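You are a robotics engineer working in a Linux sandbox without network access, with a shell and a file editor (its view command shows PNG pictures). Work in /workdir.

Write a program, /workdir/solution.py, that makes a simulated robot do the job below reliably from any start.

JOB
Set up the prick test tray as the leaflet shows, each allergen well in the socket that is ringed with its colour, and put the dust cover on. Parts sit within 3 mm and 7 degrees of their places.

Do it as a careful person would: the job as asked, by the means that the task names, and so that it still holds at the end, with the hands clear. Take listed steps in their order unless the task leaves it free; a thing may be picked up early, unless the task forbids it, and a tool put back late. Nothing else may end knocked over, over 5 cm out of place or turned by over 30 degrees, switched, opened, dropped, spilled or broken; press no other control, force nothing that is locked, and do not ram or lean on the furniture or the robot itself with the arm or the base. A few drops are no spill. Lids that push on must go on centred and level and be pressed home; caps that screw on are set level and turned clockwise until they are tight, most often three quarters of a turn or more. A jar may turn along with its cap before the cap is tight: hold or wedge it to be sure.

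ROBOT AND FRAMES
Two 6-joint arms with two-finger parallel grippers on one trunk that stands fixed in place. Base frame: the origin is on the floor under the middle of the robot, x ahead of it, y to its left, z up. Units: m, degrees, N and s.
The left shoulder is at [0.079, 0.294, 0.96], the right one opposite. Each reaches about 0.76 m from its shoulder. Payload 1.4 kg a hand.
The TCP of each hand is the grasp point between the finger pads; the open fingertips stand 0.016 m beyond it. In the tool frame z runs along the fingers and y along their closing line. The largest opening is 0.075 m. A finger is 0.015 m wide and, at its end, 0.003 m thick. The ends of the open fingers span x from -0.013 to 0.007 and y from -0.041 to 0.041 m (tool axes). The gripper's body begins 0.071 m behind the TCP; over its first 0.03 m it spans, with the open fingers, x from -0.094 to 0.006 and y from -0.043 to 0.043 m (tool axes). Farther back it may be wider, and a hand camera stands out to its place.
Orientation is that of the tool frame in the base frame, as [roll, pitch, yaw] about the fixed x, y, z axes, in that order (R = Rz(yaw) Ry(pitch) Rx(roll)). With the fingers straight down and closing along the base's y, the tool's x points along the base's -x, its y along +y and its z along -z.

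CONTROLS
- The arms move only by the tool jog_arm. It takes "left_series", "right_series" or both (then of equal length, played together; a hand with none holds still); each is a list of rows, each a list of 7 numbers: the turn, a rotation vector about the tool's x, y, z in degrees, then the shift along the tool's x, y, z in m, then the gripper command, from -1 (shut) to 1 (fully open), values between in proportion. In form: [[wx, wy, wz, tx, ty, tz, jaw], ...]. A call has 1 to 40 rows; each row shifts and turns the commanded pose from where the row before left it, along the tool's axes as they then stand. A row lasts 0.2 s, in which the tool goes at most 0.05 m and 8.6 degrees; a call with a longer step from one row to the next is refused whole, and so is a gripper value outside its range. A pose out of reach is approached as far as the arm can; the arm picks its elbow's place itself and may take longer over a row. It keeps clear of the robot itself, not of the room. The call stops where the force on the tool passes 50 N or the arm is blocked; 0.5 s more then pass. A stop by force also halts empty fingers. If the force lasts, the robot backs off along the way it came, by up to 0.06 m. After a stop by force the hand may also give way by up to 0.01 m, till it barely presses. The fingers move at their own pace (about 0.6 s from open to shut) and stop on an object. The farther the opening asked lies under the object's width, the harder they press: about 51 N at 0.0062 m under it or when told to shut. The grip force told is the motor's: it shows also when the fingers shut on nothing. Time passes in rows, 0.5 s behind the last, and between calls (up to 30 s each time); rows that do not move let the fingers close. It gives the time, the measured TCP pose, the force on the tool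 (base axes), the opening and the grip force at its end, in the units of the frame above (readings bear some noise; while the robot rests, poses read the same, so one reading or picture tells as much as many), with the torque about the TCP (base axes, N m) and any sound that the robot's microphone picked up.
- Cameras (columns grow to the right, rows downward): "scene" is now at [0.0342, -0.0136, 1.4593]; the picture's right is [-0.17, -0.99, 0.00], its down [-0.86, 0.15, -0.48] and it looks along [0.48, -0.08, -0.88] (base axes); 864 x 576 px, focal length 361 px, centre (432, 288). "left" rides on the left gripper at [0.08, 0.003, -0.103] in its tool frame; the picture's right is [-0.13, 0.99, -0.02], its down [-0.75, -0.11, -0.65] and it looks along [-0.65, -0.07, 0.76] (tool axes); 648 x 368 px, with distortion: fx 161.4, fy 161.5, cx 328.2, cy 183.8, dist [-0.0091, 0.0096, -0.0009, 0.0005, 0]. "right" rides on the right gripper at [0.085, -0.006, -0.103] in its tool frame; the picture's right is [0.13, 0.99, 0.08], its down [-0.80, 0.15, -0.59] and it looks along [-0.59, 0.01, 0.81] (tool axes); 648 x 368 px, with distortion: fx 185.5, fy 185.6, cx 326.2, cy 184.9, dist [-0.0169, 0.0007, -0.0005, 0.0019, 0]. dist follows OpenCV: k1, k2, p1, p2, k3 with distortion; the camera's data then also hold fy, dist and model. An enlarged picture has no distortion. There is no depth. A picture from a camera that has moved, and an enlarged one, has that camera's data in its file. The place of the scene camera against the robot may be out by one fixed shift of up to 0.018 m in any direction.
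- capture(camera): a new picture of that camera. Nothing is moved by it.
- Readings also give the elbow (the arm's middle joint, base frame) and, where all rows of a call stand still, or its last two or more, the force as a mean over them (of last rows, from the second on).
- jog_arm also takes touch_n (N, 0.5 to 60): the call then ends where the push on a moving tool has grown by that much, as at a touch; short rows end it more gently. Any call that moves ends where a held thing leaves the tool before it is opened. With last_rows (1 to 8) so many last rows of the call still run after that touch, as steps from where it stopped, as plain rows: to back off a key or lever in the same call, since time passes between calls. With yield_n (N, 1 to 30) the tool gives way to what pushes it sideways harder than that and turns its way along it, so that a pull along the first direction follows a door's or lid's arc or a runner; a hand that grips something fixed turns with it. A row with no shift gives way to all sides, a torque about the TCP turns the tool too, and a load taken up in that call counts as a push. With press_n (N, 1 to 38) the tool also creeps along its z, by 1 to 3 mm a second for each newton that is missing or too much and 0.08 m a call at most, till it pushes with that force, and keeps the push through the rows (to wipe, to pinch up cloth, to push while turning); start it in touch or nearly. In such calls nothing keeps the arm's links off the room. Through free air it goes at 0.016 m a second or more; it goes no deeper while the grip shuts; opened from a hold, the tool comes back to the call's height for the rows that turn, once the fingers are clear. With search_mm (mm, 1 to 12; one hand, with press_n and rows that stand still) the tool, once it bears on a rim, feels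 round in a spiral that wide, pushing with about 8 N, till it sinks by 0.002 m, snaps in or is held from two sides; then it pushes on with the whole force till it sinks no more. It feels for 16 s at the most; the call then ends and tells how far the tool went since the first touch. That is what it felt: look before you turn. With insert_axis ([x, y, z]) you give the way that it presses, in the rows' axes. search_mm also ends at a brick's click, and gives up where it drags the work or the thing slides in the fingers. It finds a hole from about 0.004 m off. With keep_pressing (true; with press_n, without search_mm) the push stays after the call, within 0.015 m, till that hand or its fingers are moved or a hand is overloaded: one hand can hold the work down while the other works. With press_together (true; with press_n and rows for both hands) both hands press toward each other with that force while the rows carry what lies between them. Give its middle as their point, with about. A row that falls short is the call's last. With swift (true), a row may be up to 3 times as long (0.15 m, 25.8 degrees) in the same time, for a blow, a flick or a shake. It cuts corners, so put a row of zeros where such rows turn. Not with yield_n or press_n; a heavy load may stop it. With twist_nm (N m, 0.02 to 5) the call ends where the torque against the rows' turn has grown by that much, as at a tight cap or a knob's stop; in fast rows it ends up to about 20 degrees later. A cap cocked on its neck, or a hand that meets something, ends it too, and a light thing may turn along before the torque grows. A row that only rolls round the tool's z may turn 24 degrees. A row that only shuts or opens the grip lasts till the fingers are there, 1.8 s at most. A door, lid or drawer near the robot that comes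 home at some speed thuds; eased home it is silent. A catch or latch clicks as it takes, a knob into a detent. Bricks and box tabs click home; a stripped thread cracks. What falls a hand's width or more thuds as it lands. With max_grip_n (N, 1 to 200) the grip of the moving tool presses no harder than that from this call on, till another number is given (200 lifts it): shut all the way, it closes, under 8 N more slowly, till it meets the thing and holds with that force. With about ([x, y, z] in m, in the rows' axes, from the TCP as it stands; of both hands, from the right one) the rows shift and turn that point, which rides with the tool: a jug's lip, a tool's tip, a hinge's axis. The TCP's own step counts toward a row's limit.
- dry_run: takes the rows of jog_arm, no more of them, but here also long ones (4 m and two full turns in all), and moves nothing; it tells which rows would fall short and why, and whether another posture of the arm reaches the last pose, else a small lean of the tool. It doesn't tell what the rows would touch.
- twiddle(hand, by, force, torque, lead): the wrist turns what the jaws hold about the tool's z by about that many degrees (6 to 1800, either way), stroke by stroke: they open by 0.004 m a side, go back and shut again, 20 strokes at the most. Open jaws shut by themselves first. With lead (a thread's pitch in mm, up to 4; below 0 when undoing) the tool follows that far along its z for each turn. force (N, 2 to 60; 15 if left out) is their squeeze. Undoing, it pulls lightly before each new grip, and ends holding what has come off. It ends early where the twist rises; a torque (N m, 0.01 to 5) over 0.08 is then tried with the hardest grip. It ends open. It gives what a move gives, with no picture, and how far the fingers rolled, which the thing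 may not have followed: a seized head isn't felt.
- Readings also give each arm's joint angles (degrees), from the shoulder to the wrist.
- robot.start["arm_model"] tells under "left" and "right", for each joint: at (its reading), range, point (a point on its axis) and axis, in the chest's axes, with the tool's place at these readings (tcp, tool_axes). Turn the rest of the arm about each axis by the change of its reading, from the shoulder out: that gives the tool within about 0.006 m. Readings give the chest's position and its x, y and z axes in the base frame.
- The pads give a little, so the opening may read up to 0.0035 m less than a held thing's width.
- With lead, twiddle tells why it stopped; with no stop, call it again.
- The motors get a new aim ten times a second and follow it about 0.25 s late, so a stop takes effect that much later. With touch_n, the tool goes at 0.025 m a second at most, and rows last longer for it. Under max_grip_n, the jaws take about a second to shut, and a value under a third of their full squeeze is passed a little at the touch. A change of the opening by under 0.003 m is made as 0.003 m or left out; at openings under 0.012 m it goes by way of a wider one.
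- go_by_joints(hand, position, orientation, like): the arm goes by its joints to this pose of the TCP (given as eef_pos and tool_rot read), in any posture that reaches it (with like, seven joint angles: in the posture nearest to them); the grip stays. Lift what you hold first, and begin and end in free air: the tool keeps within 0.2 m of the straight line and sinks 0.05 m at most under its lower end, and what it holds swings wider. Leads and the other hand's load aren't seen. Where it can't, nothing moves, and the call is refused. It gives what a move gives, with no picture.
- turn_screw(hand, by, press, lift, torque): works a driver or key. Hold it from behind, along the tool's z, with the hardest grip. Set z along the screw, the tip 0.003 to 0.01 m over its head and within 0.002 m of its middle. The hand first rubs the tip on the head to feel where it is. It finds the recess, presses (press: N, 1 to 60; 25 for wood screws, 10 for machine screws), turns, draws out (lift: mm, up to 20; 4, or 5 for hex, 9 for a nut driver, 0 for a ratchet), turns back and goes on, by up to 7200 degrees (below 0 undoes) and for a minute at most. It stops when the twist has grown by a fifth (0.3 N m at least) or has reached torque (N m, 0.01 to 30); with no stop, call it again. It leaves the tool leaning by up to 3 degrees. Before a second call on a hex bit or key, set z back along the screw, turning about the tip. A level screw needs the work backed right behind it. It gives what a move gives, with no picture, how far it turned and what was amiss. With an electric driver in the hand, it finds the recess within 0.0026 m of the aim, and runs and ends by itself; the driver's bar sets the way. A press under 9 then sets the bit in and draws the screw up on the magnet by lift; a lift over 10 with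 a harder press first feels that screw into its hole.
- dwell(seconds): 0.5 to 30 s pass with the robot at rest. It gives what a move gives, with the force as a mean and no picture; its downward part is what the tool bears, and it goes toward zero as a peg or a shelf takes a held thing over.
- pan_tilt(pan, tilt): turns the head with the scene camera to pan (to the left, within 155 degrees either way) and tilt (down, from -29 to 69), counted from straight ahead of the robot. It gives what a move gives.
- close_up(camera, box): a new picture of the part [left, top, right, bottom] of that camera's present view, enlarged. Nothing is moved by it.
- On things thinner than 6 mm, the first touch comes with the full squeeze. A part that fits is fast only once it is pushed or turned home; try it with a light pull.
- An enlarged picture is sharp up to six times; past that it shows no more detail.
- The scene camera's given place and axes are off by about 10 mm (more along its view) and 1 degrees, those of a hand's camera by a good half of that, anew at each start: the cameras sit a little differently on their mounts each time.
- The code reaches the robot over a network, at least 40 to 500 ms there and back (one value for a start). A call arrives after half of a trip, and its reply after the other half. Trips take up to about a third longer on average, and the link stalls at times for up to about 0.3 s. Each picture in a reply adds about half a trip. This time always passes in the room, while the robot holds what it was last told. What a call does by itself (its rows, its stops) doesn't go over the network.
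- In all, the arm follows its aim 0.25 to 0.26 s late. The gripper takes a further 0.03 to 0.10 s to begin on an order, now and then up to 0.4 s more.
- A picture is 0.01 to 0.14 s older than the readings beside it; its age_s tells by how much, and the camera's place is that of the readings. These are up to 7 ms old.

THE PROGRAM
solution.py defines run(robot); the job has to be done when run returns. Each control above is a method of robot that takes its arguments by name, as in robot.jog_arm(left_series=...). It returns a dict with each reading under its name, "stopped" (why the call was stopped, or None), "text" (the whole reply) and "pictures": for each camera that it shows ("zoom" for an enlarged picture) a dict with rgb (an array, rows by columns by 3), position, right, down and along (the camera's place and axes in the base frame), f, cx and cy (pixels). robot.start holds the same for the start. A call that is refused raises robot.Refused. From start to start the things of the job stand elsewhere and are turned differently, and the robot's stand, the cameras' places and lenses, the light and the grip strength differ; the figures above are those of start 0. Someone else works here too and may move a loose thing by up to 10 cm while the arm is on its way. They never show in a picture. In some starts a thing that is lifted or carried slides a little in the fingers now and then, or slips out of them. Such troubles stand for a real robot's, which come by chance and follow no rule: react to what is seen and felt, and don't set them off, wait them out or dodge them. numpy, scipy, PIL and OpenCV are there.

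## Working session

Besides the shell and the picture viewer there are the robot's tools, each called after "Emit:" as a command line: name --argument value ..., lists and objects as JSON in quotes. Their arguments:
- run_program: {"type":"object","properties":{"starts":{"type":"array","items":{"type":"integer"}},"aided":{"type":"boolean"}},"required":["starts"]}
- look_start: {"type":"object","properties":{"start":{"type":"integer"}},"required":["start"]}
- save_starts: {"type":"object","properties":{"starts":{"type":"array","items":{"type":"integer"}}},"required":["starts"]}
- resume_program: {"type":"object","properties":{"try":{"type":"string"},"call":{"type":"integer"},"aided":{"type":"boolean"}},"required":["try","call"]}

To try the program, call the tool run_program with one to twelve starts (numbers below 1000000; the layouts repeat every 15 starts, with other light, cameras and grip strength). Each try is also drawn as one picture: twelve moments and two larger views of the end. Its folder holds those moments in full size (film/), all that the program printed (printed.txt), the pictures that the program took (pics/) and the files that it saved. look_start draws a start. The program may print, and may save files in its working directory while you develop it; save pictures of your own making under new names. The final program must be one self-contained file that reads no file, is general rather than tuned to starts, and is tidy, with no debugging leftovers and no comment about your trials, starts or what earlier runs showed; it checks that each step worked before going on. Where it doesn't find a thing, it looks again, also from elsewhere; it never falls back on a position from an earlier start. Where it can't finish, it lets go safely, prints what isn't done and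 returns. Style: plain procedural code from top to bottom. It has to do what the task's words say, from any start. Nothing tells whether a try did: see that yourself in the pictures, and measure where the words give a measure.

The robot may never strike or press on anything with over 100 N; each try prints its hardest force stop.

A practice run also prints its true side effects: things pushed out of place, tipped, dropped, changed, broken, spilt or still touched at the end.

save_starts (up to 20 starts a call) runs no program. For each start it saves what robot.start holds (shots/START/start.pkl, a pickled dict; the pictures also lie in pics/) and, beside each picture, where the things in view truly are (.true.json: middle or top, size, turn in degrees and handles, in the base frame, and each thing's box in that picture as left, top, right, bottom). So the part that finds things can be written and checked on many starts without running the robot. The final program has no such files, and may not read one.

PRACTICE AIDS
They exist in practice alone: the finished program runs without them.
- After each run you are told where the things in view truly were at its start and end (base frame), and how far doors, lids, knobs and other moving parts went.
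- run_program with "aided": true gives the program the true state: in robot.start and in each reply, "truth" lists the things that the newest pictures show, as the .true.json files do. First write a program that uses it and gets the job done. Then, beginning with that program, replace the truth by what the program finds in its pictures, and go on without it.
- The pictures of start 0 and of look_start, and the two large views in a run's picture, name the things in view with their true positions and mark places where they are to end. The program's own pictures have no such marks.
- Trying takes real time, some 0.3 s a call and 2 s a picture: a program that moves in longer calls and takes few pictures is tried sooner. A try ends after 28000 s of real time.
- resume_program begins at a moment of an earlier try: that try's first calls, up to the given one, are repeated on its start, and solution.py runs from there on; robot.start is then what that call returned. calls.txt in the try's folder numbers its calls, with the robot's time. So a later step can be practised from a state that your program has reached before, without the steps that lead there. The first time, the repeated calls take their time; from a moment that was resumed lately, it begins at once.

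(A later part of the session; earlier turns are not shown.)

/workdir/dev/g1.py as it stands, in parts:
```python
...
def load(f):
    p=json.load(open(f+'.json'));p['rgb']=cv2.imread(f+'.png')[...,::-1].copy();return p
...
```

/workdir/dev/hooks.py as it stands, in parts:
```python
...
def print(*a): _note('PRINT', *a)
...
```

```bash
cd /workdir; cd runs/028_start135; ls pics | grep png | sed -n 75,110p | tr '\n' ' '; echo; python3 - <<'E'
import json,glob,os
for f in sorted(glob.glob('pics/*.json'),key=lambda f:int(os.path.basename(f).split('_')[0])):
    j=json.load(open(f));p=j['position']
    if p[1]>.17 and p[2]<1.1 and int(os.path.basename(f).split('_')[0])>150: print(f,[round(v,3) for v in p],[round(v,2) for v in j['along']])
E
sed -n 215,250p calls.txt | tr '\n' ';'; cd ../../dev; for r in 026_start105 027_start120 024_start60 021_start45; do grep "== white" ../runs/$r/log.txt | cut -c1-100; done
```

```text
226_zoom.png 227_zoom.png 228_zoom.png 231_zoom.png 236_zoom.png 243_zoom.png 247_zoom.png 255_zoom.png 264_zoom.png 271_zoom.png 277_zoom.png 287_zoom.png 293_zoom.png 295_zoom.png 300_zoom.png 302_zoom.png 307_zoom.png 309_zoom.png 312_zoom.png 315_zoom.png 322_zoom.png 328_zoom.png 332_zoom.png 334_zoom.png 339_zoom.png 343_zoom.png 346_zoom.png 352_zoom.png 358_zoom.png 362_zoom.png 365_zoom.png 368_zoom.png 372_zoom.png 379_zoom.png 384_zoom.png 386_zoom.png 
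pics/181_zoom.json [0.512, 0.223, 0.934] [-0.18, -0.59, -0.79]
pics/231_zoom.json [0.498, 0.185, 0.861] [0.97, 0.12, -0.21]
pics/236_zoom.json [0.567, 0.247, 0.932] [0.17, 0.31, -0.94]
pics/247_zoom.json [0.591, 0.185, 0.905] [0.09, 0.58, -0.81]
pics/352_zoom.json [0.464, 0.191, 0.873] [0.92, -0.3, -0.27]
pics/372_zoom.json [0.301, 0.172, 0.878] [0.96, 0.08, -0.28]
pics/396_zoom.json [0.377, 0.212, 0.909] [0.82, -0.12, -0.56]
215 456.4 s jog_arm;216 465.0 s jog_arm;217 466.2 s jog_arm;218 469.2 s jog_arm;219 469.3 s close_up;220 471.8 s jog_arm;221 473.2 s jog_arm;222 474.3 s jog_arm;223 476.1 s jog_arm;224 485.6 s jog_arm;225 486.4 s jog_arm;226 489.4 s jog_arm;227 489.5 s close_up;228 501.2 s jog_arm;229 507.6 s jog_arm;230 508.5 s go_by_joints;231 515.1 s jog_arm;232 518.1 s jog_arm;233 518.2 s close_up;234 521.8 s jog_arm;235 523.9 s jog_arm;236 525.6 s jog_arm;237 531.6 s jog_arm;238 534.6 s jog_arm;239 534.9 s close_up;240 537.5 s jog_arm;241 538.7 s jog_arm;242 540.5 s jog_arm;243 541.6 s jog_arm;244 547.8 s jog_arm;245 548.6 s go_by_joints;246 555.5 s jog_arm;247 558.5 s jog_arm;248 558.6 s close_up;249 562.1 s jog_arm;250 564.0 s jog_arm; 182 == white left 98/-21>-48/57 w19 c2.3 stopover t13 8.81 t=369
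 195 == white left -84/30>-59/30 w19 c0.3  0.14 t=413
 216 == white left 7/18>-135/6 w36 c2.1 stopover t90 8.00 t=471
 232 == white right 134/38>144/-45 w18 c2.3 stopover t7 8.07 t=522
 248 == white left -84/30>-60/30 w18 c0.3  0.14 t=574
 212 == white left 12/30>-135/6 w36 c2.1 stopover t90 7.81 t=468
 230 == white right 135/39>144/-45 w19 c2.3 stopover t7 7.80 t=526
 245 == white left -84/30>-60/30 w19 c0.3  0.12 t=576
 264 == white right 0/30>71/30 w19 c0.3  0.13 t=621
 189 == white left 103/-26>0/53 w19 c2.3 stopover t7 6.57 t=405
 202 == white right 84/30>71/30 w19 c0.3  0.11 t=449
```

View /workdir/runs/028_start135/film.png

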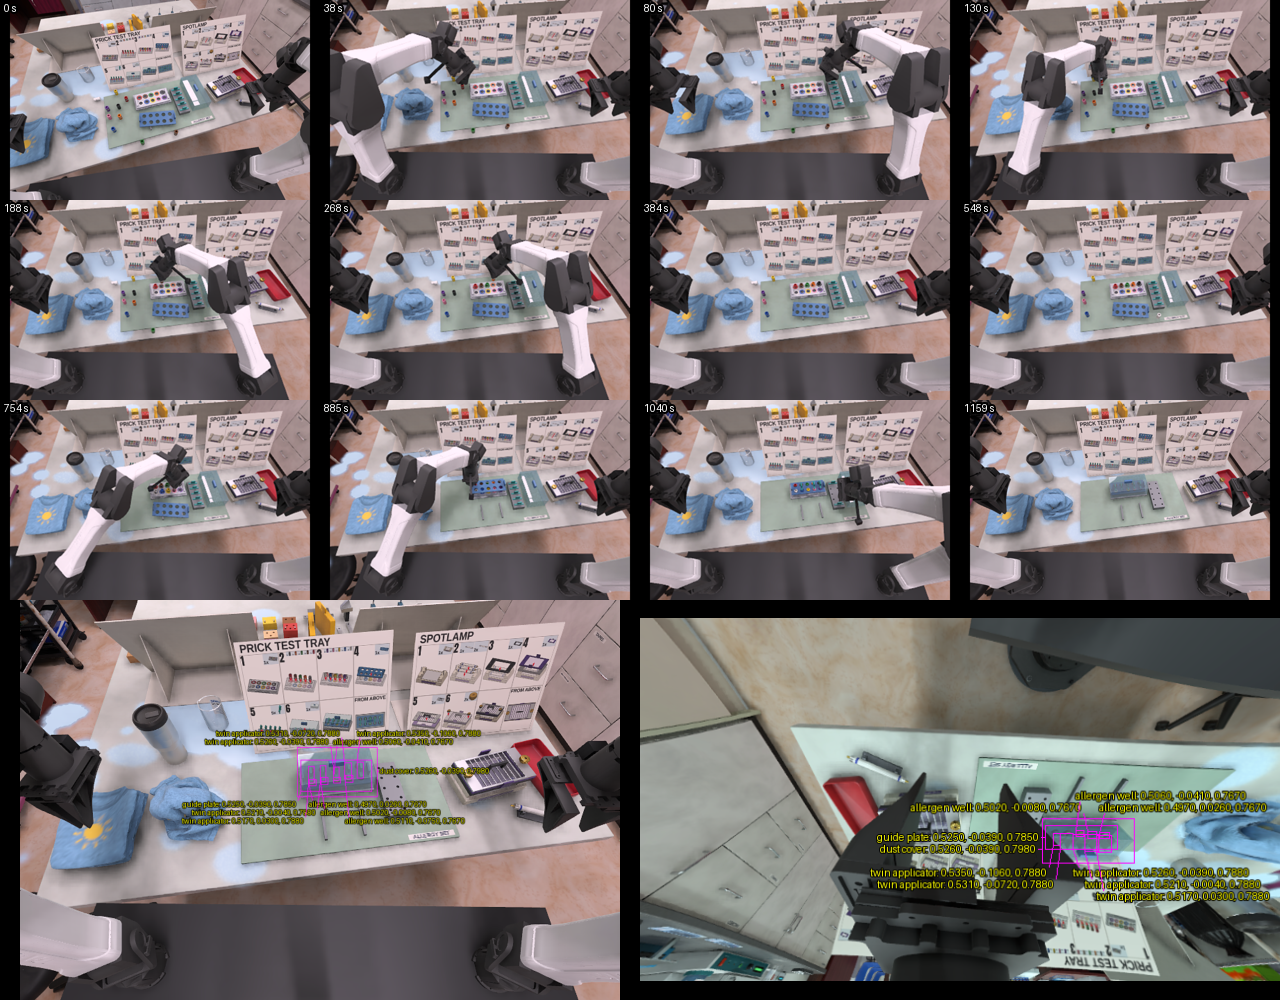

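```bash
cd /workdir; md5sum solution.py; ls runs | tail -12; ls runs/028_start135; sed -n 1,400p runs/028_start135/calls.txt | wc -l; cat runs/028_start135/printed.txt
```

```text
8db555d5f147fd805a93ddf8038ad9f2  solution.py
027_start125
027_start127
028_start130
028_start131
028_start132
028_start133
028_start134
028_start135
028_start136
028_start137
028_start138
028_start139
calls.txt
film
film.png
pics
printed.txt
solution.py
400
white well: the hand was stopped: stopped in row 14 (left hand): the arm was blocked (forearm on something outside); the commanded pose is now the measured one
The tray is set up and covered.
```

```bash
cd /workdir; wc -l src/* dev/src/* 2>/dev/null; cat dev/build.sh; cat dev/hooks.py
```

```text
   74 src/10_base.py
  143 src/20_shapes.py
  162 src/30_vision.py
   58 src/40_kinematics.py
   81 src/42_room.py
  138 src/44_motion.py
  295 src/50_survey.py
  173 src/60_calibrate.py
  200 src/70_plan.py
  136 src/75_sight.py
  158 src/80_handle.py
   80 src/85_find.py
  107 src/90_run.py
 1805 total
cd /workdir; if [ "$1" = final ]; then cat src/*.py > solution.py; else cat src/*.py dev/hooks.py "$@" > solution.py; fi; python3 -m py_compile solution.py && wc -l solution.py


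# ======== development hooks
import pickle, time, traceback, copy
_L = dict(calls=[], snaps=[], lines=[], n=0)
np.set_printoptions(precision=1, suppress=True, linewidth=220)
def wrapped(d): return (d + 180) % 360 - 180
def _dump():
    open('log.txt', 'w').write('\n'.join(_L['lines']) + '\n'); pickle.dump(_L, open('log.pkl', 'wb'))
def _note(*a):
    _L['lines'].append('%4d ' % _L['n'] + ' '.join(('%.2f' % x) if isinstance(x, (float, np.floating)) else str(x) for x in a))
def _strip(r):
    r = dict(r); r['pictures'] = {k: {a: b for a, b in p.items() if a != 'rgb'} for k, p in (r.get('pictures') or {}).items()}
    return r
class _Proxy:
    def __init__(s, robot): s._r = robot; s.start = robot.start; s.Refused = robot.Refused
    def __getattr__(s, name):
        def f(**k):
            _L['n'] += 1
            if _L['n'] > _L.get('limit', 850): raise SystemError('call limit')
            try: r = getattr(s._r, name)(**k)
            except s.Refused as e:
                _L['calls'].append((name, k, None)); _note('REFUSED', name, str(e)[:200]); raise
            _L['calls'].append((name, k, _strip(r)))
            if r.get('stopped') and 'it sank' not in r['stopped']: _note('STOP', str(r['stopped'])[:150])
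            for ln in r['text'].split('\n'):
                if any(w in ln.lower() for w in ('sound', 'thud', 'click', 'out of reach')): _note('SOUND', ln[:150])
            return r
        return f
def _o(a, b):
    d = offset(a, b); return np.r_[d[3:] * 1000, np.degrees(d[:3])]
def _tp(T):
    y = T[:3, 1]; psi = heading(y) - 90; f = spin(psi)[:3, 0]
    return '%d/%d' % (wrapped(psi), round(np.degrees(np.arctan2(T[:3, 2] @ f, -T[2, 2]))))
def _nm(p): return (p['colour'] if p['kind'] == 'well' else p['kind'])
def _wrap(name, before=None, after=None, snap=False):
    if name not in globals(): return
    f = globals()[name]
    def g(*a, **k):
        if snap and not _L.get('replay'):
            c = a[0]; keep = {q: c.pop(q) for q in ('robot', 'lenses', 'first_view', 'last_view') if q in c}; b = list(a)
            _L['snaps'].append((_L['n'], name, __import__('zlib').compress(pickle.dumps((b, k)), 1))); c.update(keep)
        ctx = before(*a, **k) if before else None
        t = time.process_time(); r = f(*a, **k); _L['dt'] = time.process_time() - t
        if after:
            try: after(r, ctx, *a, **k)
            except Exception as e: _note('hook', name, repr(e))
        return r
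    globals()[name] = g
_S = []
def _F(arm):
    for n, k, r in _L['calls'][::-1]:
        if r and arm['side'] + '_force' in r: return np.array(r[arm['side'] + '_force'])
def _sc():
    d = {}
    for k, s in _S: d[k] = max(d.get(k, 0), s)
    return ' '.join('%s=%.2f' % (k[:4], s) for k, s in d.items())
_wrap('refine', after=lambda r, c, views, part, *a, **k: _S.append((part['kind'], r[1])))
_clear = lambda *a, **k: _S.clear()
_wrap('calibrate', after=lambda r, c, cell: _note('cal scale', cell['scale'], cell['tray']['pose'][:3, 3] * 1000, list(cell['tray']['colour']) == list(WELL_COLOURS), [(a['mount'] - a['eye'])[:3, 3] * 1000 for a in cell['arms'].values()]))
_wrap('survey', snap=True, before=lambda cell, *a, **k: [p['pose'] for p in cell['parts']], after=lambda r, c, cell, *a, **k: _note('survey', _L['dt'], [(_nm(p)[:4], None if p['pose'] is None else str((p['pose'][:3, 3] * 1000).round()) + 't%d' % round(tilt_of(p['pose']))) for p, o in zip(cell['parts'], c) if p['pose'] is not o or o is None]))
def _mv(m): return 'NOPLAN' if m is None else '%s %s>%s w%d c%.1f %s' % (m['arm']['side'], 'held' if m.get('source') is None else _tp(m['source'] @ m['grasp']['tool']), _tp(m['target'] @ m['grasp']['tool']), m['grasp']['width'] * 1000, m['grasp']['cost'], '' if m['final'] else 'stopover t%d' % round(tilt_of(m['target'])))
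def _clock(): return [r['clock'] for n, k, r in _L['calls'] if r and 'clock' in r][-1]
def _truth(p, t):
    nm = dict(well='well', plate='plate', applicator='applicator', cover='cover')[p['kind']]
    for n, k, r in _L['calls'][::-1][:1]:
        c = [x for x in (r or {}).get('truth') or [] if nm in x['name'] and 'centre' in x]
        if c:
            x = min(c, key=lambda x: np.linalg.norm(x['centre'] - t[:3, 3])); return 'TRUE %s t%s' % ((np.array(x['centre']) * 1000).round(), x.get('tilt'))
    return ''
_wrap('plan_move', snap=True, after=lambda m, c, cell, p, *a, **k: _note('==', _nm(p), _mv(m), _L['dt'], 't=%d' % _clock()))
_wrap('plan_pick_up', snap=True, after=lambda m, c, cell, p: _note('== PICKUP', m and (m['arm']['side'], _tp(m['source'] @ m['grasp']['tool']), m['grasp']['width'])))
_wrap('plan_set_down', snap=True, after=lambda m, c, cell, arm: _note('== SETDOWN', _mv(m), _L['dt']))
_wrap('candidates', after=lambda r, c, cell, view, kind, area: len(_L['calls']) > 70 and _note('  candidates', kind, len(r), _L['dt']))
_wrap('approach', before=lambda *a, **k: _L['n'], after=lambda r, n, cell, arm, tool, *a, **k: _note('  approach x%d' % (_L['n'] - n), _o(tool, true_tool(arm)), 'F', _F(arm)))
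_wrap('lower', after=lambda r, n, cell, arm, tool, *a, **k: _note('  lower', _o(tool, true_tool(arm)), 'F', _F(arm)))
_wrap('lift', before=lambda cell, arm, *a, **k: true_tool(arm), after=lambda r, t, cell, arm, *a, **k: _note('  lift', _o(t, true_tool(arm)), 'gap', arm['gap'] * 1000))
_wrap('set_aim', before=lambda cell, arm, aim: (arm['read'], _clock() if _L['n'] else 0), after=lambda r, c, cell, arm, aim: aim[2, 3] != 1.0 and _note('  set_aim', _o(c[0], aim), '->', _o(c[0], arm['read']), _F(arm), _clock() - c[1]))
_wrap('set_gap', after=lambda r, n, cell, arm, gap, **k: gap == 0 and _note('  grip', arm['gap'] * 1000, 'F', _F(arm)))
_wrap('sight_resting', snap=True, before=_clear, after=lambda r, c, cell, arm, part, place, askew=False: _note('  INSPECT' if askew else '  resting', _sc(), None if r is None else _o(place, r), *([] if not askew else [arm['side'], (place if r is None else r)[:3, 3] * 1000, 't%d' % tilt_of(place if r is None else r), _truth(part, place if r is None else r)])))

_wrap('sight_hold', snap=True, before=lambda cell, arm, *a: (_S.clear(), arm['hold'])[1], after=lambda r, h, cell, arm, target, *a: _note('  hold', _sc(), 'dhold', _o(h, arm['hold'])))
def _add(*a): _note(*a); l = _L['lines'].pop(); _L['lines'][-1] += l[4:]
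_wrap('tray_drift', before=_clear, after=lambda r, c, cell, arm, view, part, place: (_add if arm['held'] else _note)(_sc(), 'drift', _o(place, r @ place)[[0, 1, 2, 5]]))
_wrap('miss_of', after=lambda r, c, cell, arm, view, seat: _add('miss', _o(arm['drift'] @ seat, true_tool(arm) @ arm['hold'])))
_wrap('move_of', before=_clear, after=lambda r, c, v, p, l: _note('follow', _sc(), _o(p['pose'], r @ p['pose'])[[0, 1, 5]]))
_wrap('sight_seated', snap=True, before=_clear, after=lambda r, c, cell, arm, part, target, *a: _note('  seated' if r else '  NOT SEATED', _sc(), _o(target, part['pose'])))
_wrap('feel_for_seat', before=lambda cell, arm, *a: (true_tool(arm), [r['clock'] for n, k, r in _L['calls'] if r and 'clock' in r][-1]), after=lambda r, c, cell, arm, *a: _note('  FEEL', _o(c[0], true_tool(arm)), _F(arm), 't', _L['calls'][-1][2]['clock'] - c[1], ''))
_print = print
def print(*a): _note('PRINT', *a)
_wrap('inspect', snap=True); _wrap('take', snap=True); _wrap('put', snap=True); _wrap('find', snap=True); _wrap('overview', snap=True)
_wrap('seat_part', after=lambda *a: _dump())
_run = run
def run(robot):
    t = time.time(); _L['start'] = _strip(robot.start)
    try: _run(_Proxy(robot))
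    except Exception: _note(traceback.format_exc()); _print(traceback.format_exc()[-200:])
    _dump()
    _print([l[11:60] for l in _L['lines'] if 'PRINT' in l][:8], 'calls', _L['n'], 'real', round(time.time() - t), 'cpu', round(time.process_time()), 'MB', __import__('resource').getrusage(0).ru_maxrss >> 10)
```

```bash
cd /workdir; grep -n -i -B8 -A6 "block\|stop" runs/028_start135/calls.txt | cut -c1-260 | head -60; head -5 runs/028_start135/calls.txt | cut -c1-300; wc -l runs/028_start135/calls.txt
```

```text
1 0.9 s go_by_joints
2 1.8 s go_by_joints
3 3.0 s pan_tilt
4 3.0 s capture
5 3.9 s close_up
554 runs/028_start135/calls.txt
```

```bash
cd /workdir; cat src/10_base.py src/40_kinematics.py src/42_room.py src/44_motion.py
```

```text
"""Sets up the prick test tray: wells by colour, guide plate, twin applicators, dust cover.

Poses are 4 x 4 matrices in the base frame, in metres. The shapes of the kit are given in millimetres at
its nominal size; its true scale, all places and the errors of arms and cameras are measured in each run.
"""
import itertools

import cv2
import numpy as np
from scipy.optimize import least_squares, linear_sum_assignment
from scipy.spatial import ConvexHull
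from scipy.spatial.transform import Rotation

MM = 0.001
UP = np.array([0.0, 0.0, 1.0])


class Mishap(Exception):
    """A step did not work, and the part has to be handled anew."""


# ---------------------------------------------------------------- poses

def pose(rot=np.eye(3), pos=(0, 0, 0)):
    out = np.eye(4)
    out[:3, :3] = rot
    out[:3, 3] = pos
    return out


def shift(x, y, z):
    return pose(pos=(x, y, z))


def turn(vec):
    return cv2.Rodrigues(np.array(vec, float))[0]


def turn_vec(rot):
    return Rotation.from_matrix(rot[..., :3, :3]).as_rotvec()


def spin(degrees, axis=UP):
    return pose(turn(np.radians(degrees) * np.array(axis)))


def inv(t):
    return pose(t[:3, :3].T, -t[:3, :3].T @ t[:3, 3])


def apply(t, pts):
    return np.asarray(pts) @ t[:3, :3].T + t[:3, 3]


def unit(v):
    return v / (np.linalg.norm(v, axis=-1, keepdims=True) + 1e-12)


def nudged(t, step):
    """The pose turned about its own origin by step[:3] and shifted by step[3:], in base axes."""
    return pose(turn(step[:3]) @ t[:3, :3], t[:3, 3] + step[3:])


def offset(a, b):
    """The step that nudges pose a to pose b."""
    return np.r_[turn_vec(b[:3, :3] @ a[:3, :3].T), b[:3, 3] - a[:3, 3]]


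def heading(v):
    return np.degrees(np.arctan2(v[1], v[0]))


def tilt_of(t):
    return np.degrees(np.arccos(np.clip(t[2, 2], -1, 1)))


# ---------------------------------------------------------------- arm kinematics

SIDES = dict(left=1, right=-1)
SHOULDER = np.array([0.06, 0.3, 0.0])
# For each joint: its axis, and the link that follows it.
CHAIN = [(2, (0.02, 0, 0)), (1, (0, 0, 0.264)), (1, (-0.06, 0, 0.245)), (1, (0, 0, 0.074)),
         (0, (0, 0, 0)), (2, (0.044, 0, 0.1665))]
JOINT_RANGE = np.radians([(-100, 100), (-40, 110), (22, 160), (-88, 88), (-80, 80), (-118, 118)])


def tool_pose(yaw, lean, pos=(0, 0, 0)):
    """Fingers down, leaned forward about their closing line and then turned about the vertical."""
    return shift(*pos) @ spin(yaw) @ spin(180 - lean, (0, 1, 0))


def link_frames(arm, joints):
    """The pose at the end of each link, the tool's last; joints may hold many postures."""
    frames = [shift(*arm["base"])]
    for (axis, link), angle in zip(CHAIN, np.moveaxis(joints, -1, 0)):
        a, b = (axis + 1) % 3, (axis + 2) % 3
        step = np.tile(np.eye(4), np.shape(angle) + (1, 1))
        step[..., a, a] = step[..., b, b] = np.cos(angle)
        step[..., b, a], step[..., a, b] = np.sin(angle), -np.sin(angle)
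        frames.append(frames[-1] @ step @ shift(*link))
    return frames[1:]


def joints_for(arm, tool):
    """The elbow-up posture for each tool pose; out of reach, the elbow comes out straight."""
    rot = tool[..., :3, :3]
    wrist = tool[..., :3, 3] - rot @ CHAIN[5][1] - arm["base"]
    azimuth = np.arctan2(wrist[..., 1], wrist[..., 0])
    cos, sin = np.cos(azimuth)[..., None], np.sin(azimuth)[..., None]
    out, side = cos * rot[..., 0, :] + sin * rot[..., 1, :], cos * rot[..., 1, :] - sin * rot[..., 0, :]
    pitch = np.arctan2(out[..., 2], rot[..., 2, 2]) % (2 * np.pi)
    upper, (set_back, _, length), hand = CHAIN[1][1][2], CHAIN[2][1], CHAIN[3][1][2]
    fore = np.hypot(set_back, length)
    r = np.hypot(wrist[..., 0], wrist[..., 1]) - CHAIN[0][1][0] - hand * np.sin(pitch)
    z = wrist[..., 2] - hand * np.cos(pitch)
    bend = np.arccos(np.clip((r * r + z * z - upper ** 2 - fore ** 2) / (2 * upper * fore), -1, 1))
    shoulder = np.arctan2(r, z) - np.arctan2(fore * np.sin(bend), upper + fore * np.cos(bend))
    elbow = bend - np.arctan2(set_back, length)
    return np.stack([azimuth, shoulder, elbow, pitch - shoulder - elbow,
                     -np.arcsin(np.clip(side[..., 2], -1, 1)), np.arctan2(side[..., 0], side[..., 1])], -1)


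def joint_margin(joints):
    """Degrees left to the nearest end of a joint's usable range."""
    return np.degrees(np.minimum(joints - JOINT_RANGE[:, 0], JOINT_RANGE[:, 1] - joints).min(-1))


def within_reach(arm, tools):
    """The poses, each changed as far as it takes to keep the elbow off full stretch and all joints off their ends."""
    joints = joints_for(arm, np.array(tools))
    joints += np.outer(np.maximum(JOINT_RANGE[2, 0] - joints[:, 2], 0), (0, -0.5, 1, -0.5, 0, 0))
    return link_frames(arm, np.clip(joints, *0.98 * JOINT_RANGE.T))[-1]


# ---------------------------------------------------------------- room for the hand

# Cross sections in the tool frame: z, x from and to, y from and to. A finger's y counts from its pad.
FINGER = np.array([(16, -3.5, 7, 0, 3), (-12, -28, 7, 0, 8), (-39, -55, 7, 0, 19), (-50, -94, 7, 0, 23),
                   (-62, -94, 7, 0, 25)])
PALM = np.array([(-62, -96, 7, -45, 45), (-88, -96, 7, -45, 45), (-100, -75, -13, -31, 31),
                 (-200, -75, -13, -31, 31)])
# The robot's stand, and the x and z of the corner round it that an arm, by its own readings, refuses to enter.
STAND, STAND_BERTH = (-0.1, 0, 0.255, 0.5, 0, 0.92), (0.164, 0.87)
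MAP_CORNER, MAP_CELL, MAP_SHAPE = np.array([-0.05, -0.75]), 1.5 * MM, (660, 1000)
MARGINS = np.array([0, 1.5, 3, 4.5, 7.5, 12, 18, 27]) * MM


def hand_pieces(arm, gap):
    """The hand as convex pieces, each given by its two end sections, in millimetres; the camera comes last."""
    finger = FINGER + np.array([0, 0, 0, 1, 1]) * gap / MM / 2
    x, y, z = apply(arm["eye"], (0, 0, -12 * MM)) / MM
    camera = np.array([(z + dz, x - 13, x + 13, y - 12, y + 12) for dz in (13, -13)])
    return [ends for body in (finger, finger * (1, 1, 1, -1, -1), PALM, camera) for ends in zip(body, body[1:])]


def hand_solids(arm, gap, tool):
    """The pieces of the hand that can hide things from its camera."""
    corners = [[(x, y, s[0]) for s in ends for x in s[1:3] for y in s[3:]] for ends in hand_pieces(arm, gap)[:-1]]
    return [placed(planes_of(np.array(c) * MM), tool) for c in corners]


def hand_points(arm, gap):
    pts = []
    for a, b in hand_pieces(arm, gap):
        spacing = np.interp(a[0], (-100, -62, -12, 16), (22, 14, 11, 5))
        for z, x0, x1, y0, y1 in np.linspace(a, b, int((a[0] - b[0]) / spacing) + 2):
            xs, ys = (np.linspace(p, q, int(abs(q - p) / spacing) + 2) for p, q in ((x0, x1), (y0, y1)))
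            pts += [(x, y, z) for x in xs for y in (y0, y1)] + [(x, y, z) for x in (x0, x1) for y in ys]
    return np.unique(np.round(pts, 2), axis=0) * MM


def surface_points(part):
    return np.vstack([part["edges"][::3, :3], *part["corners"]])


def map_cells(pts):
    return np.clip(((pts[..., :2] - MAP_CORNER) / MAP_CELL + 0.5).astype(np.int32), 0, np.array(MAP_SHAPE) - 1)


def height_map(cell, parts, blanket=0.0):
    """For each margin, how high a point must be to keep it from bench, leaflet, stand and the given parts.

    blanket: the height to be kept free over the whole bench, for things not yet known."""
    mat = cell["mat"]
    grid = np.dstack(np.indices(MAP_SHAPE)) * MAP_CELL + MAP_CORNER - mat["pose"][:2, 3]
    back, left = np.moveaxis(grid @ mat["pose"][:2, :2] / mat["mm"], -1, 0)
    leaflet = np.clip(1.8 * (back - np.where(left < 270, cell["leaflet"], 250)) * mat["mm"], 0, 0.35)
    height = (mat["pose"][2, 3] - MAT_THICKNESS + np.maximum(leaflet, blanket)).astype(np.float32)
    blocks = [apply(part["pose"], corners) for part in [mat, *parts] for corners in part["corners"]]
    for corners in blocks + [block_corners(*STAND)]:
        hull = cv2.convexHull(np.ascontiguousarray(map_cells(corners)[:, ::-1], np.int32))
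        height = np.maximum(height, cv2.fillConvexPoly(np.zeros_like(height), hull, corners[:, 2].max()))
    layers = [height]
    for growth in np.diff(MARGINS).tolist():
        width = 2 * round(growth / MAP_CELL) + 1
        layers.append(cv2.dilate(layers[-1], cv2.getStructuringElement(cv2.MORPH_ELLIPSE, (width, width))) + growth)
    return np.dstack(layers)


def swept(poses, pts):
    """The points as they lie at each of the poses."""
    return pts @ np.swapaxes(poses[..., :3, :3], -1, -2) + poses[..., None, :3, 3]


def lacking_height(heights, pts):
    """For each set of points and each margin, how far the set would have to rise to keep that margin."""
    cells = map_cells(pts)
    return (heights[cells[..., 0], cells[..., 1]] - pts[..., 2:].astype(np.float32)).max(-2)


def clearance(heights, pts):
    """How many of the margins each set of points keeps; none where it touches something."""
    return (lacking_height(heights, pts) < 0).sum(-1)


# ---------------------------------------------------------------- moving an arm

FULL_GAP = 0.075
# Expected size of each error of an arm: joint zeros, sag per N m, play, the camera's turn and shift, the hand's shift.
ERROR_SIZES = np.r_[np.radians([0.7, 1, 1, 4, 3, 3]), np.radians([0, 0.1, 0.15, 0.7, 0.7, 0.7]),
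                    np.radians([0.2] * 6), np.radians([0.6] * 3), [5.5 * MM] * 3, [12 * MM] * 3]
PLAY_TRAVEL = np.radians(0.3)
# The hand's shift fades toward full stretch, where it would take more than this angle at a joint.
SHIFT_ANGLE = np.radians(9)


def make_arm(start, side):
    arm = dict(side=side, base=SHOULDER * (1, SIDES[side], 1) + start["chest position"], jaw=1.0, held=None,
               errors=np.zeros(len(ERROR_SIZES)), play=np.zeros(6), lag=np.zeros(6), drift=np.eye(4),
               parked=False, balance=1.0, tried=[])
    take_readings(arm, start)
    mount = inv(arm["read"]) @ camera_pose(start["pictures"][side])
    return dict(arm, aim=arm["read"], mount=mount, eye=mount)


def take_readings(arm, reply):
    side = arm["side"]
    rot = Rotation.from_euler("xyz", reply[side + "_tool_rot"], degrees=True).as_matrix()
    arm["read"], arm["gap"] = pose(rot, reply[side + "_eef_pos"]), reply[side + "_finger_gap"]
    arm["joints"], arm["posture"] = joints_for(arm, arm["read"]), list(reply[side + "_joint angles"])


def gravity_loads(arm, joints):
    """Roughly the torque with which the arm's own weight turns each joint."""
    frames = link_frames(arm, joints)
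    ends = [t[..., :3, 3] for t in frames]
    weights = [(12, (ends[0] + ends[1]) / 2), (8, (ends[1] + ends[2]) / 2), (4.5, ends[3]), (3.5, ends[4]),
               (6, ends[5] + frames[5][..., :3, :3] @ (-0.035, 0, -0.1))]
    loads = np.zeros_like(joints)
    for k in range(1, 6):
        torque = sum(np.cross(middle - ends[k - 1], -weight * UP) for weight, middle in weights[k - 1:])
        loads[..., k] = (torque * frames[k][..., :3, CHAIN[k][0]]).sum(-1)
    return loads


def camera_at(arm, joints, loads, play, errors):
    """Where the hand's camera truly is when the motors read these joint angles."""
    bent = joints + errors[:6] + errors[6:12] * loads + errors[12:18] * play
    further = joints_for(arm, shift(*errors[24:]) @ link_frames(arm, bent)[-1]) - bent
    further /= np.maximum(np.abs(further).max(-1, keepdims=True) / SHIFT_ANGLE, 1)
    return link_frames(arm, bent + further)[-1] @ nudged(arm["mount"], errors[18:24])


def true_tool(arm, joints=None):
    """Where the fingers truly are at these readings, or now."""
    joints = arm["joints"] if joints is None else joints
    return camera_at(arm, joints, gravity_loads(arm, joints), arm["play"], arm["errors"]) @ inv(arm["eye"])


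def reading_for(arm, tool, rounds=8):
    """The pose that the motors read when the fingers truly have this one."""
    read = tool
    for _ in range(rounds):
        joints = joints_for(arm, read)
        read = tool @ np.linalg.inv(true_tool(arm, joints)) @ link_frames(arm, joints)[-1]
    return read


def landing(cell, part, place):
    """Where the part first touches something when it falls from this pose."""
    lacking = lacking_height(height_map(cell, known_parts(cell, part)), apply(place, surface_points(part)))
    return shift(0, 0, min(lacking[0], 0)) @ place


def drive(cell, arm, aims, step=0.035, **options):
    """Leads the commanded pose through the aims, and checks that nothing stopped the hand or left it."""
    rows = []
    for aim in within_reach(arm, aims):
        way = offset(arm["aim"], aim)
        count = int(max(np.linalg.norm(way[3:]) / step, np.degrees(np.linalg.norm(way[:3])) / 7.5)) + 1
        line = [nudged(arm["aim"], way * k / count) for k in range(count + 1)]
        moves = [inv(a) @ b for a, b in zip(line, line[1:])]
        rows += [[float(v) for v in (*np.degrees(turn_vec(m)), *m[:3, 3], arm["jaw"])] for m in moves]
        turned = joints_for(arm, aim) - joints_for(arm, arm["aim"])
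        arm.update(aim=aim, play=np.clip(arm["play"] - turned / PLAY_TRAVEL, -1, 1), parked=False)
    for first in range(0, len(rows), 40):
        reply = cell["robot"].jog_arm(**{arm["side"] + "_series": rows[first:first + 40]}, **options)
        take_readings(arm, reply)
        dropped = arm["held"] and (arm["gap"] < arm["width"] / 2 or "left the tool" in str(reply["stopped"]))
        stopped = "out of reach" if "out of reach" in reply["text"] else reply["stopped"]
        if dropped or stopped or "press_n" in options:
            arm.update(aim=arm["read"], lag=np.zeros(6))
        if dropped:
            arm["held"].update(pose=landing(cell, arm["held"], true_tool(arm) @ arm["hold"]), doubtful=True)
            arm["held"] = None
            raise Mishap("it slipped out of the fingers")
        if stopped and "press_n" not in options:
            raise Mishap(f"the hand was stopped: {stopped}")
    return reply


def set_aim(cell, arm, aim):
    """Commands a pose nearby outright, wherever the commanded pose may have got to."""
    aim = within_reach(arm, [aim])[0]
    angles = Rotation.from_matrix(aim[:3, :3]).as_euler("xyz", degrees=True)
    take_readings(arm, cell["robot"].go_by_joints(hand=arm["side"], position=aim[:3, 3].tolist(),
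                                                  orientation=angles.tolist(), like=arm["posture"]))
    arm["aim"] = aim


def set_gap(cell, arm, gap, **options):
    arm["jaw"] = float(np.clip(2 * gap / FULL_GAP - 1, -1, 1))
    drive(cell, arm, [arm["aim"]] * 2, **options)


def carried_points(arm):
    pts = hand_points(arm, arm["gap"])
    return np.vstack([pts, apply(arm["hold"], surface_points(arm["held"]))]) if arm["held"] else pts


def travel(cell, arm, goal, heights):
    """Takes the hand straight up, over everything on the way, and to rest above the goal."""
    arm.update(aim=arm["read"], lag=np.zeros(6), drift=np.eye(4))
    end = joints_for(arm, reading_for(arm, goal))
    count = int(np.abs(np.degrees(end - arm["joints"]) / (1, 1.5, 2, 3, 3, 3)).max()) + 2
    joints = np.linspace(arm["joints"], end, count)
    tools, reads = true_tool(arm, joints), link_frames(arm, joints)[-1]
    lacking = lacking_height(heights, swept(tools, carried_points(arm)))
    level = reads[:, 2, 3] + np.clip(np.minimum(lacking[:, -2], lacking[:, -4] + 0.05), 0, 0.2)
    reads[:, 2, 3] = np.minimum(np.maximum.accumulate(level), np.maximum.accumulate(level[::-1])[::-1])
    drive(cell, arm, [reads[0], *reads[::3], reads[-1]])


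def park(cell, arm):
    """Puts the hand out of the other arm's way and out of the scene camera's view."""
    place = tool_pose(0, 0, (0.27, 0.42 * SIDES[arm["side"]], 1.0))
    if not arm["parked"]:
        if "mat" in cell:
            travel(cell, arm, place, height_map(cell, [], 0.11))
        set_aim(cell, arm, place)
        arm["parked"] = True
```

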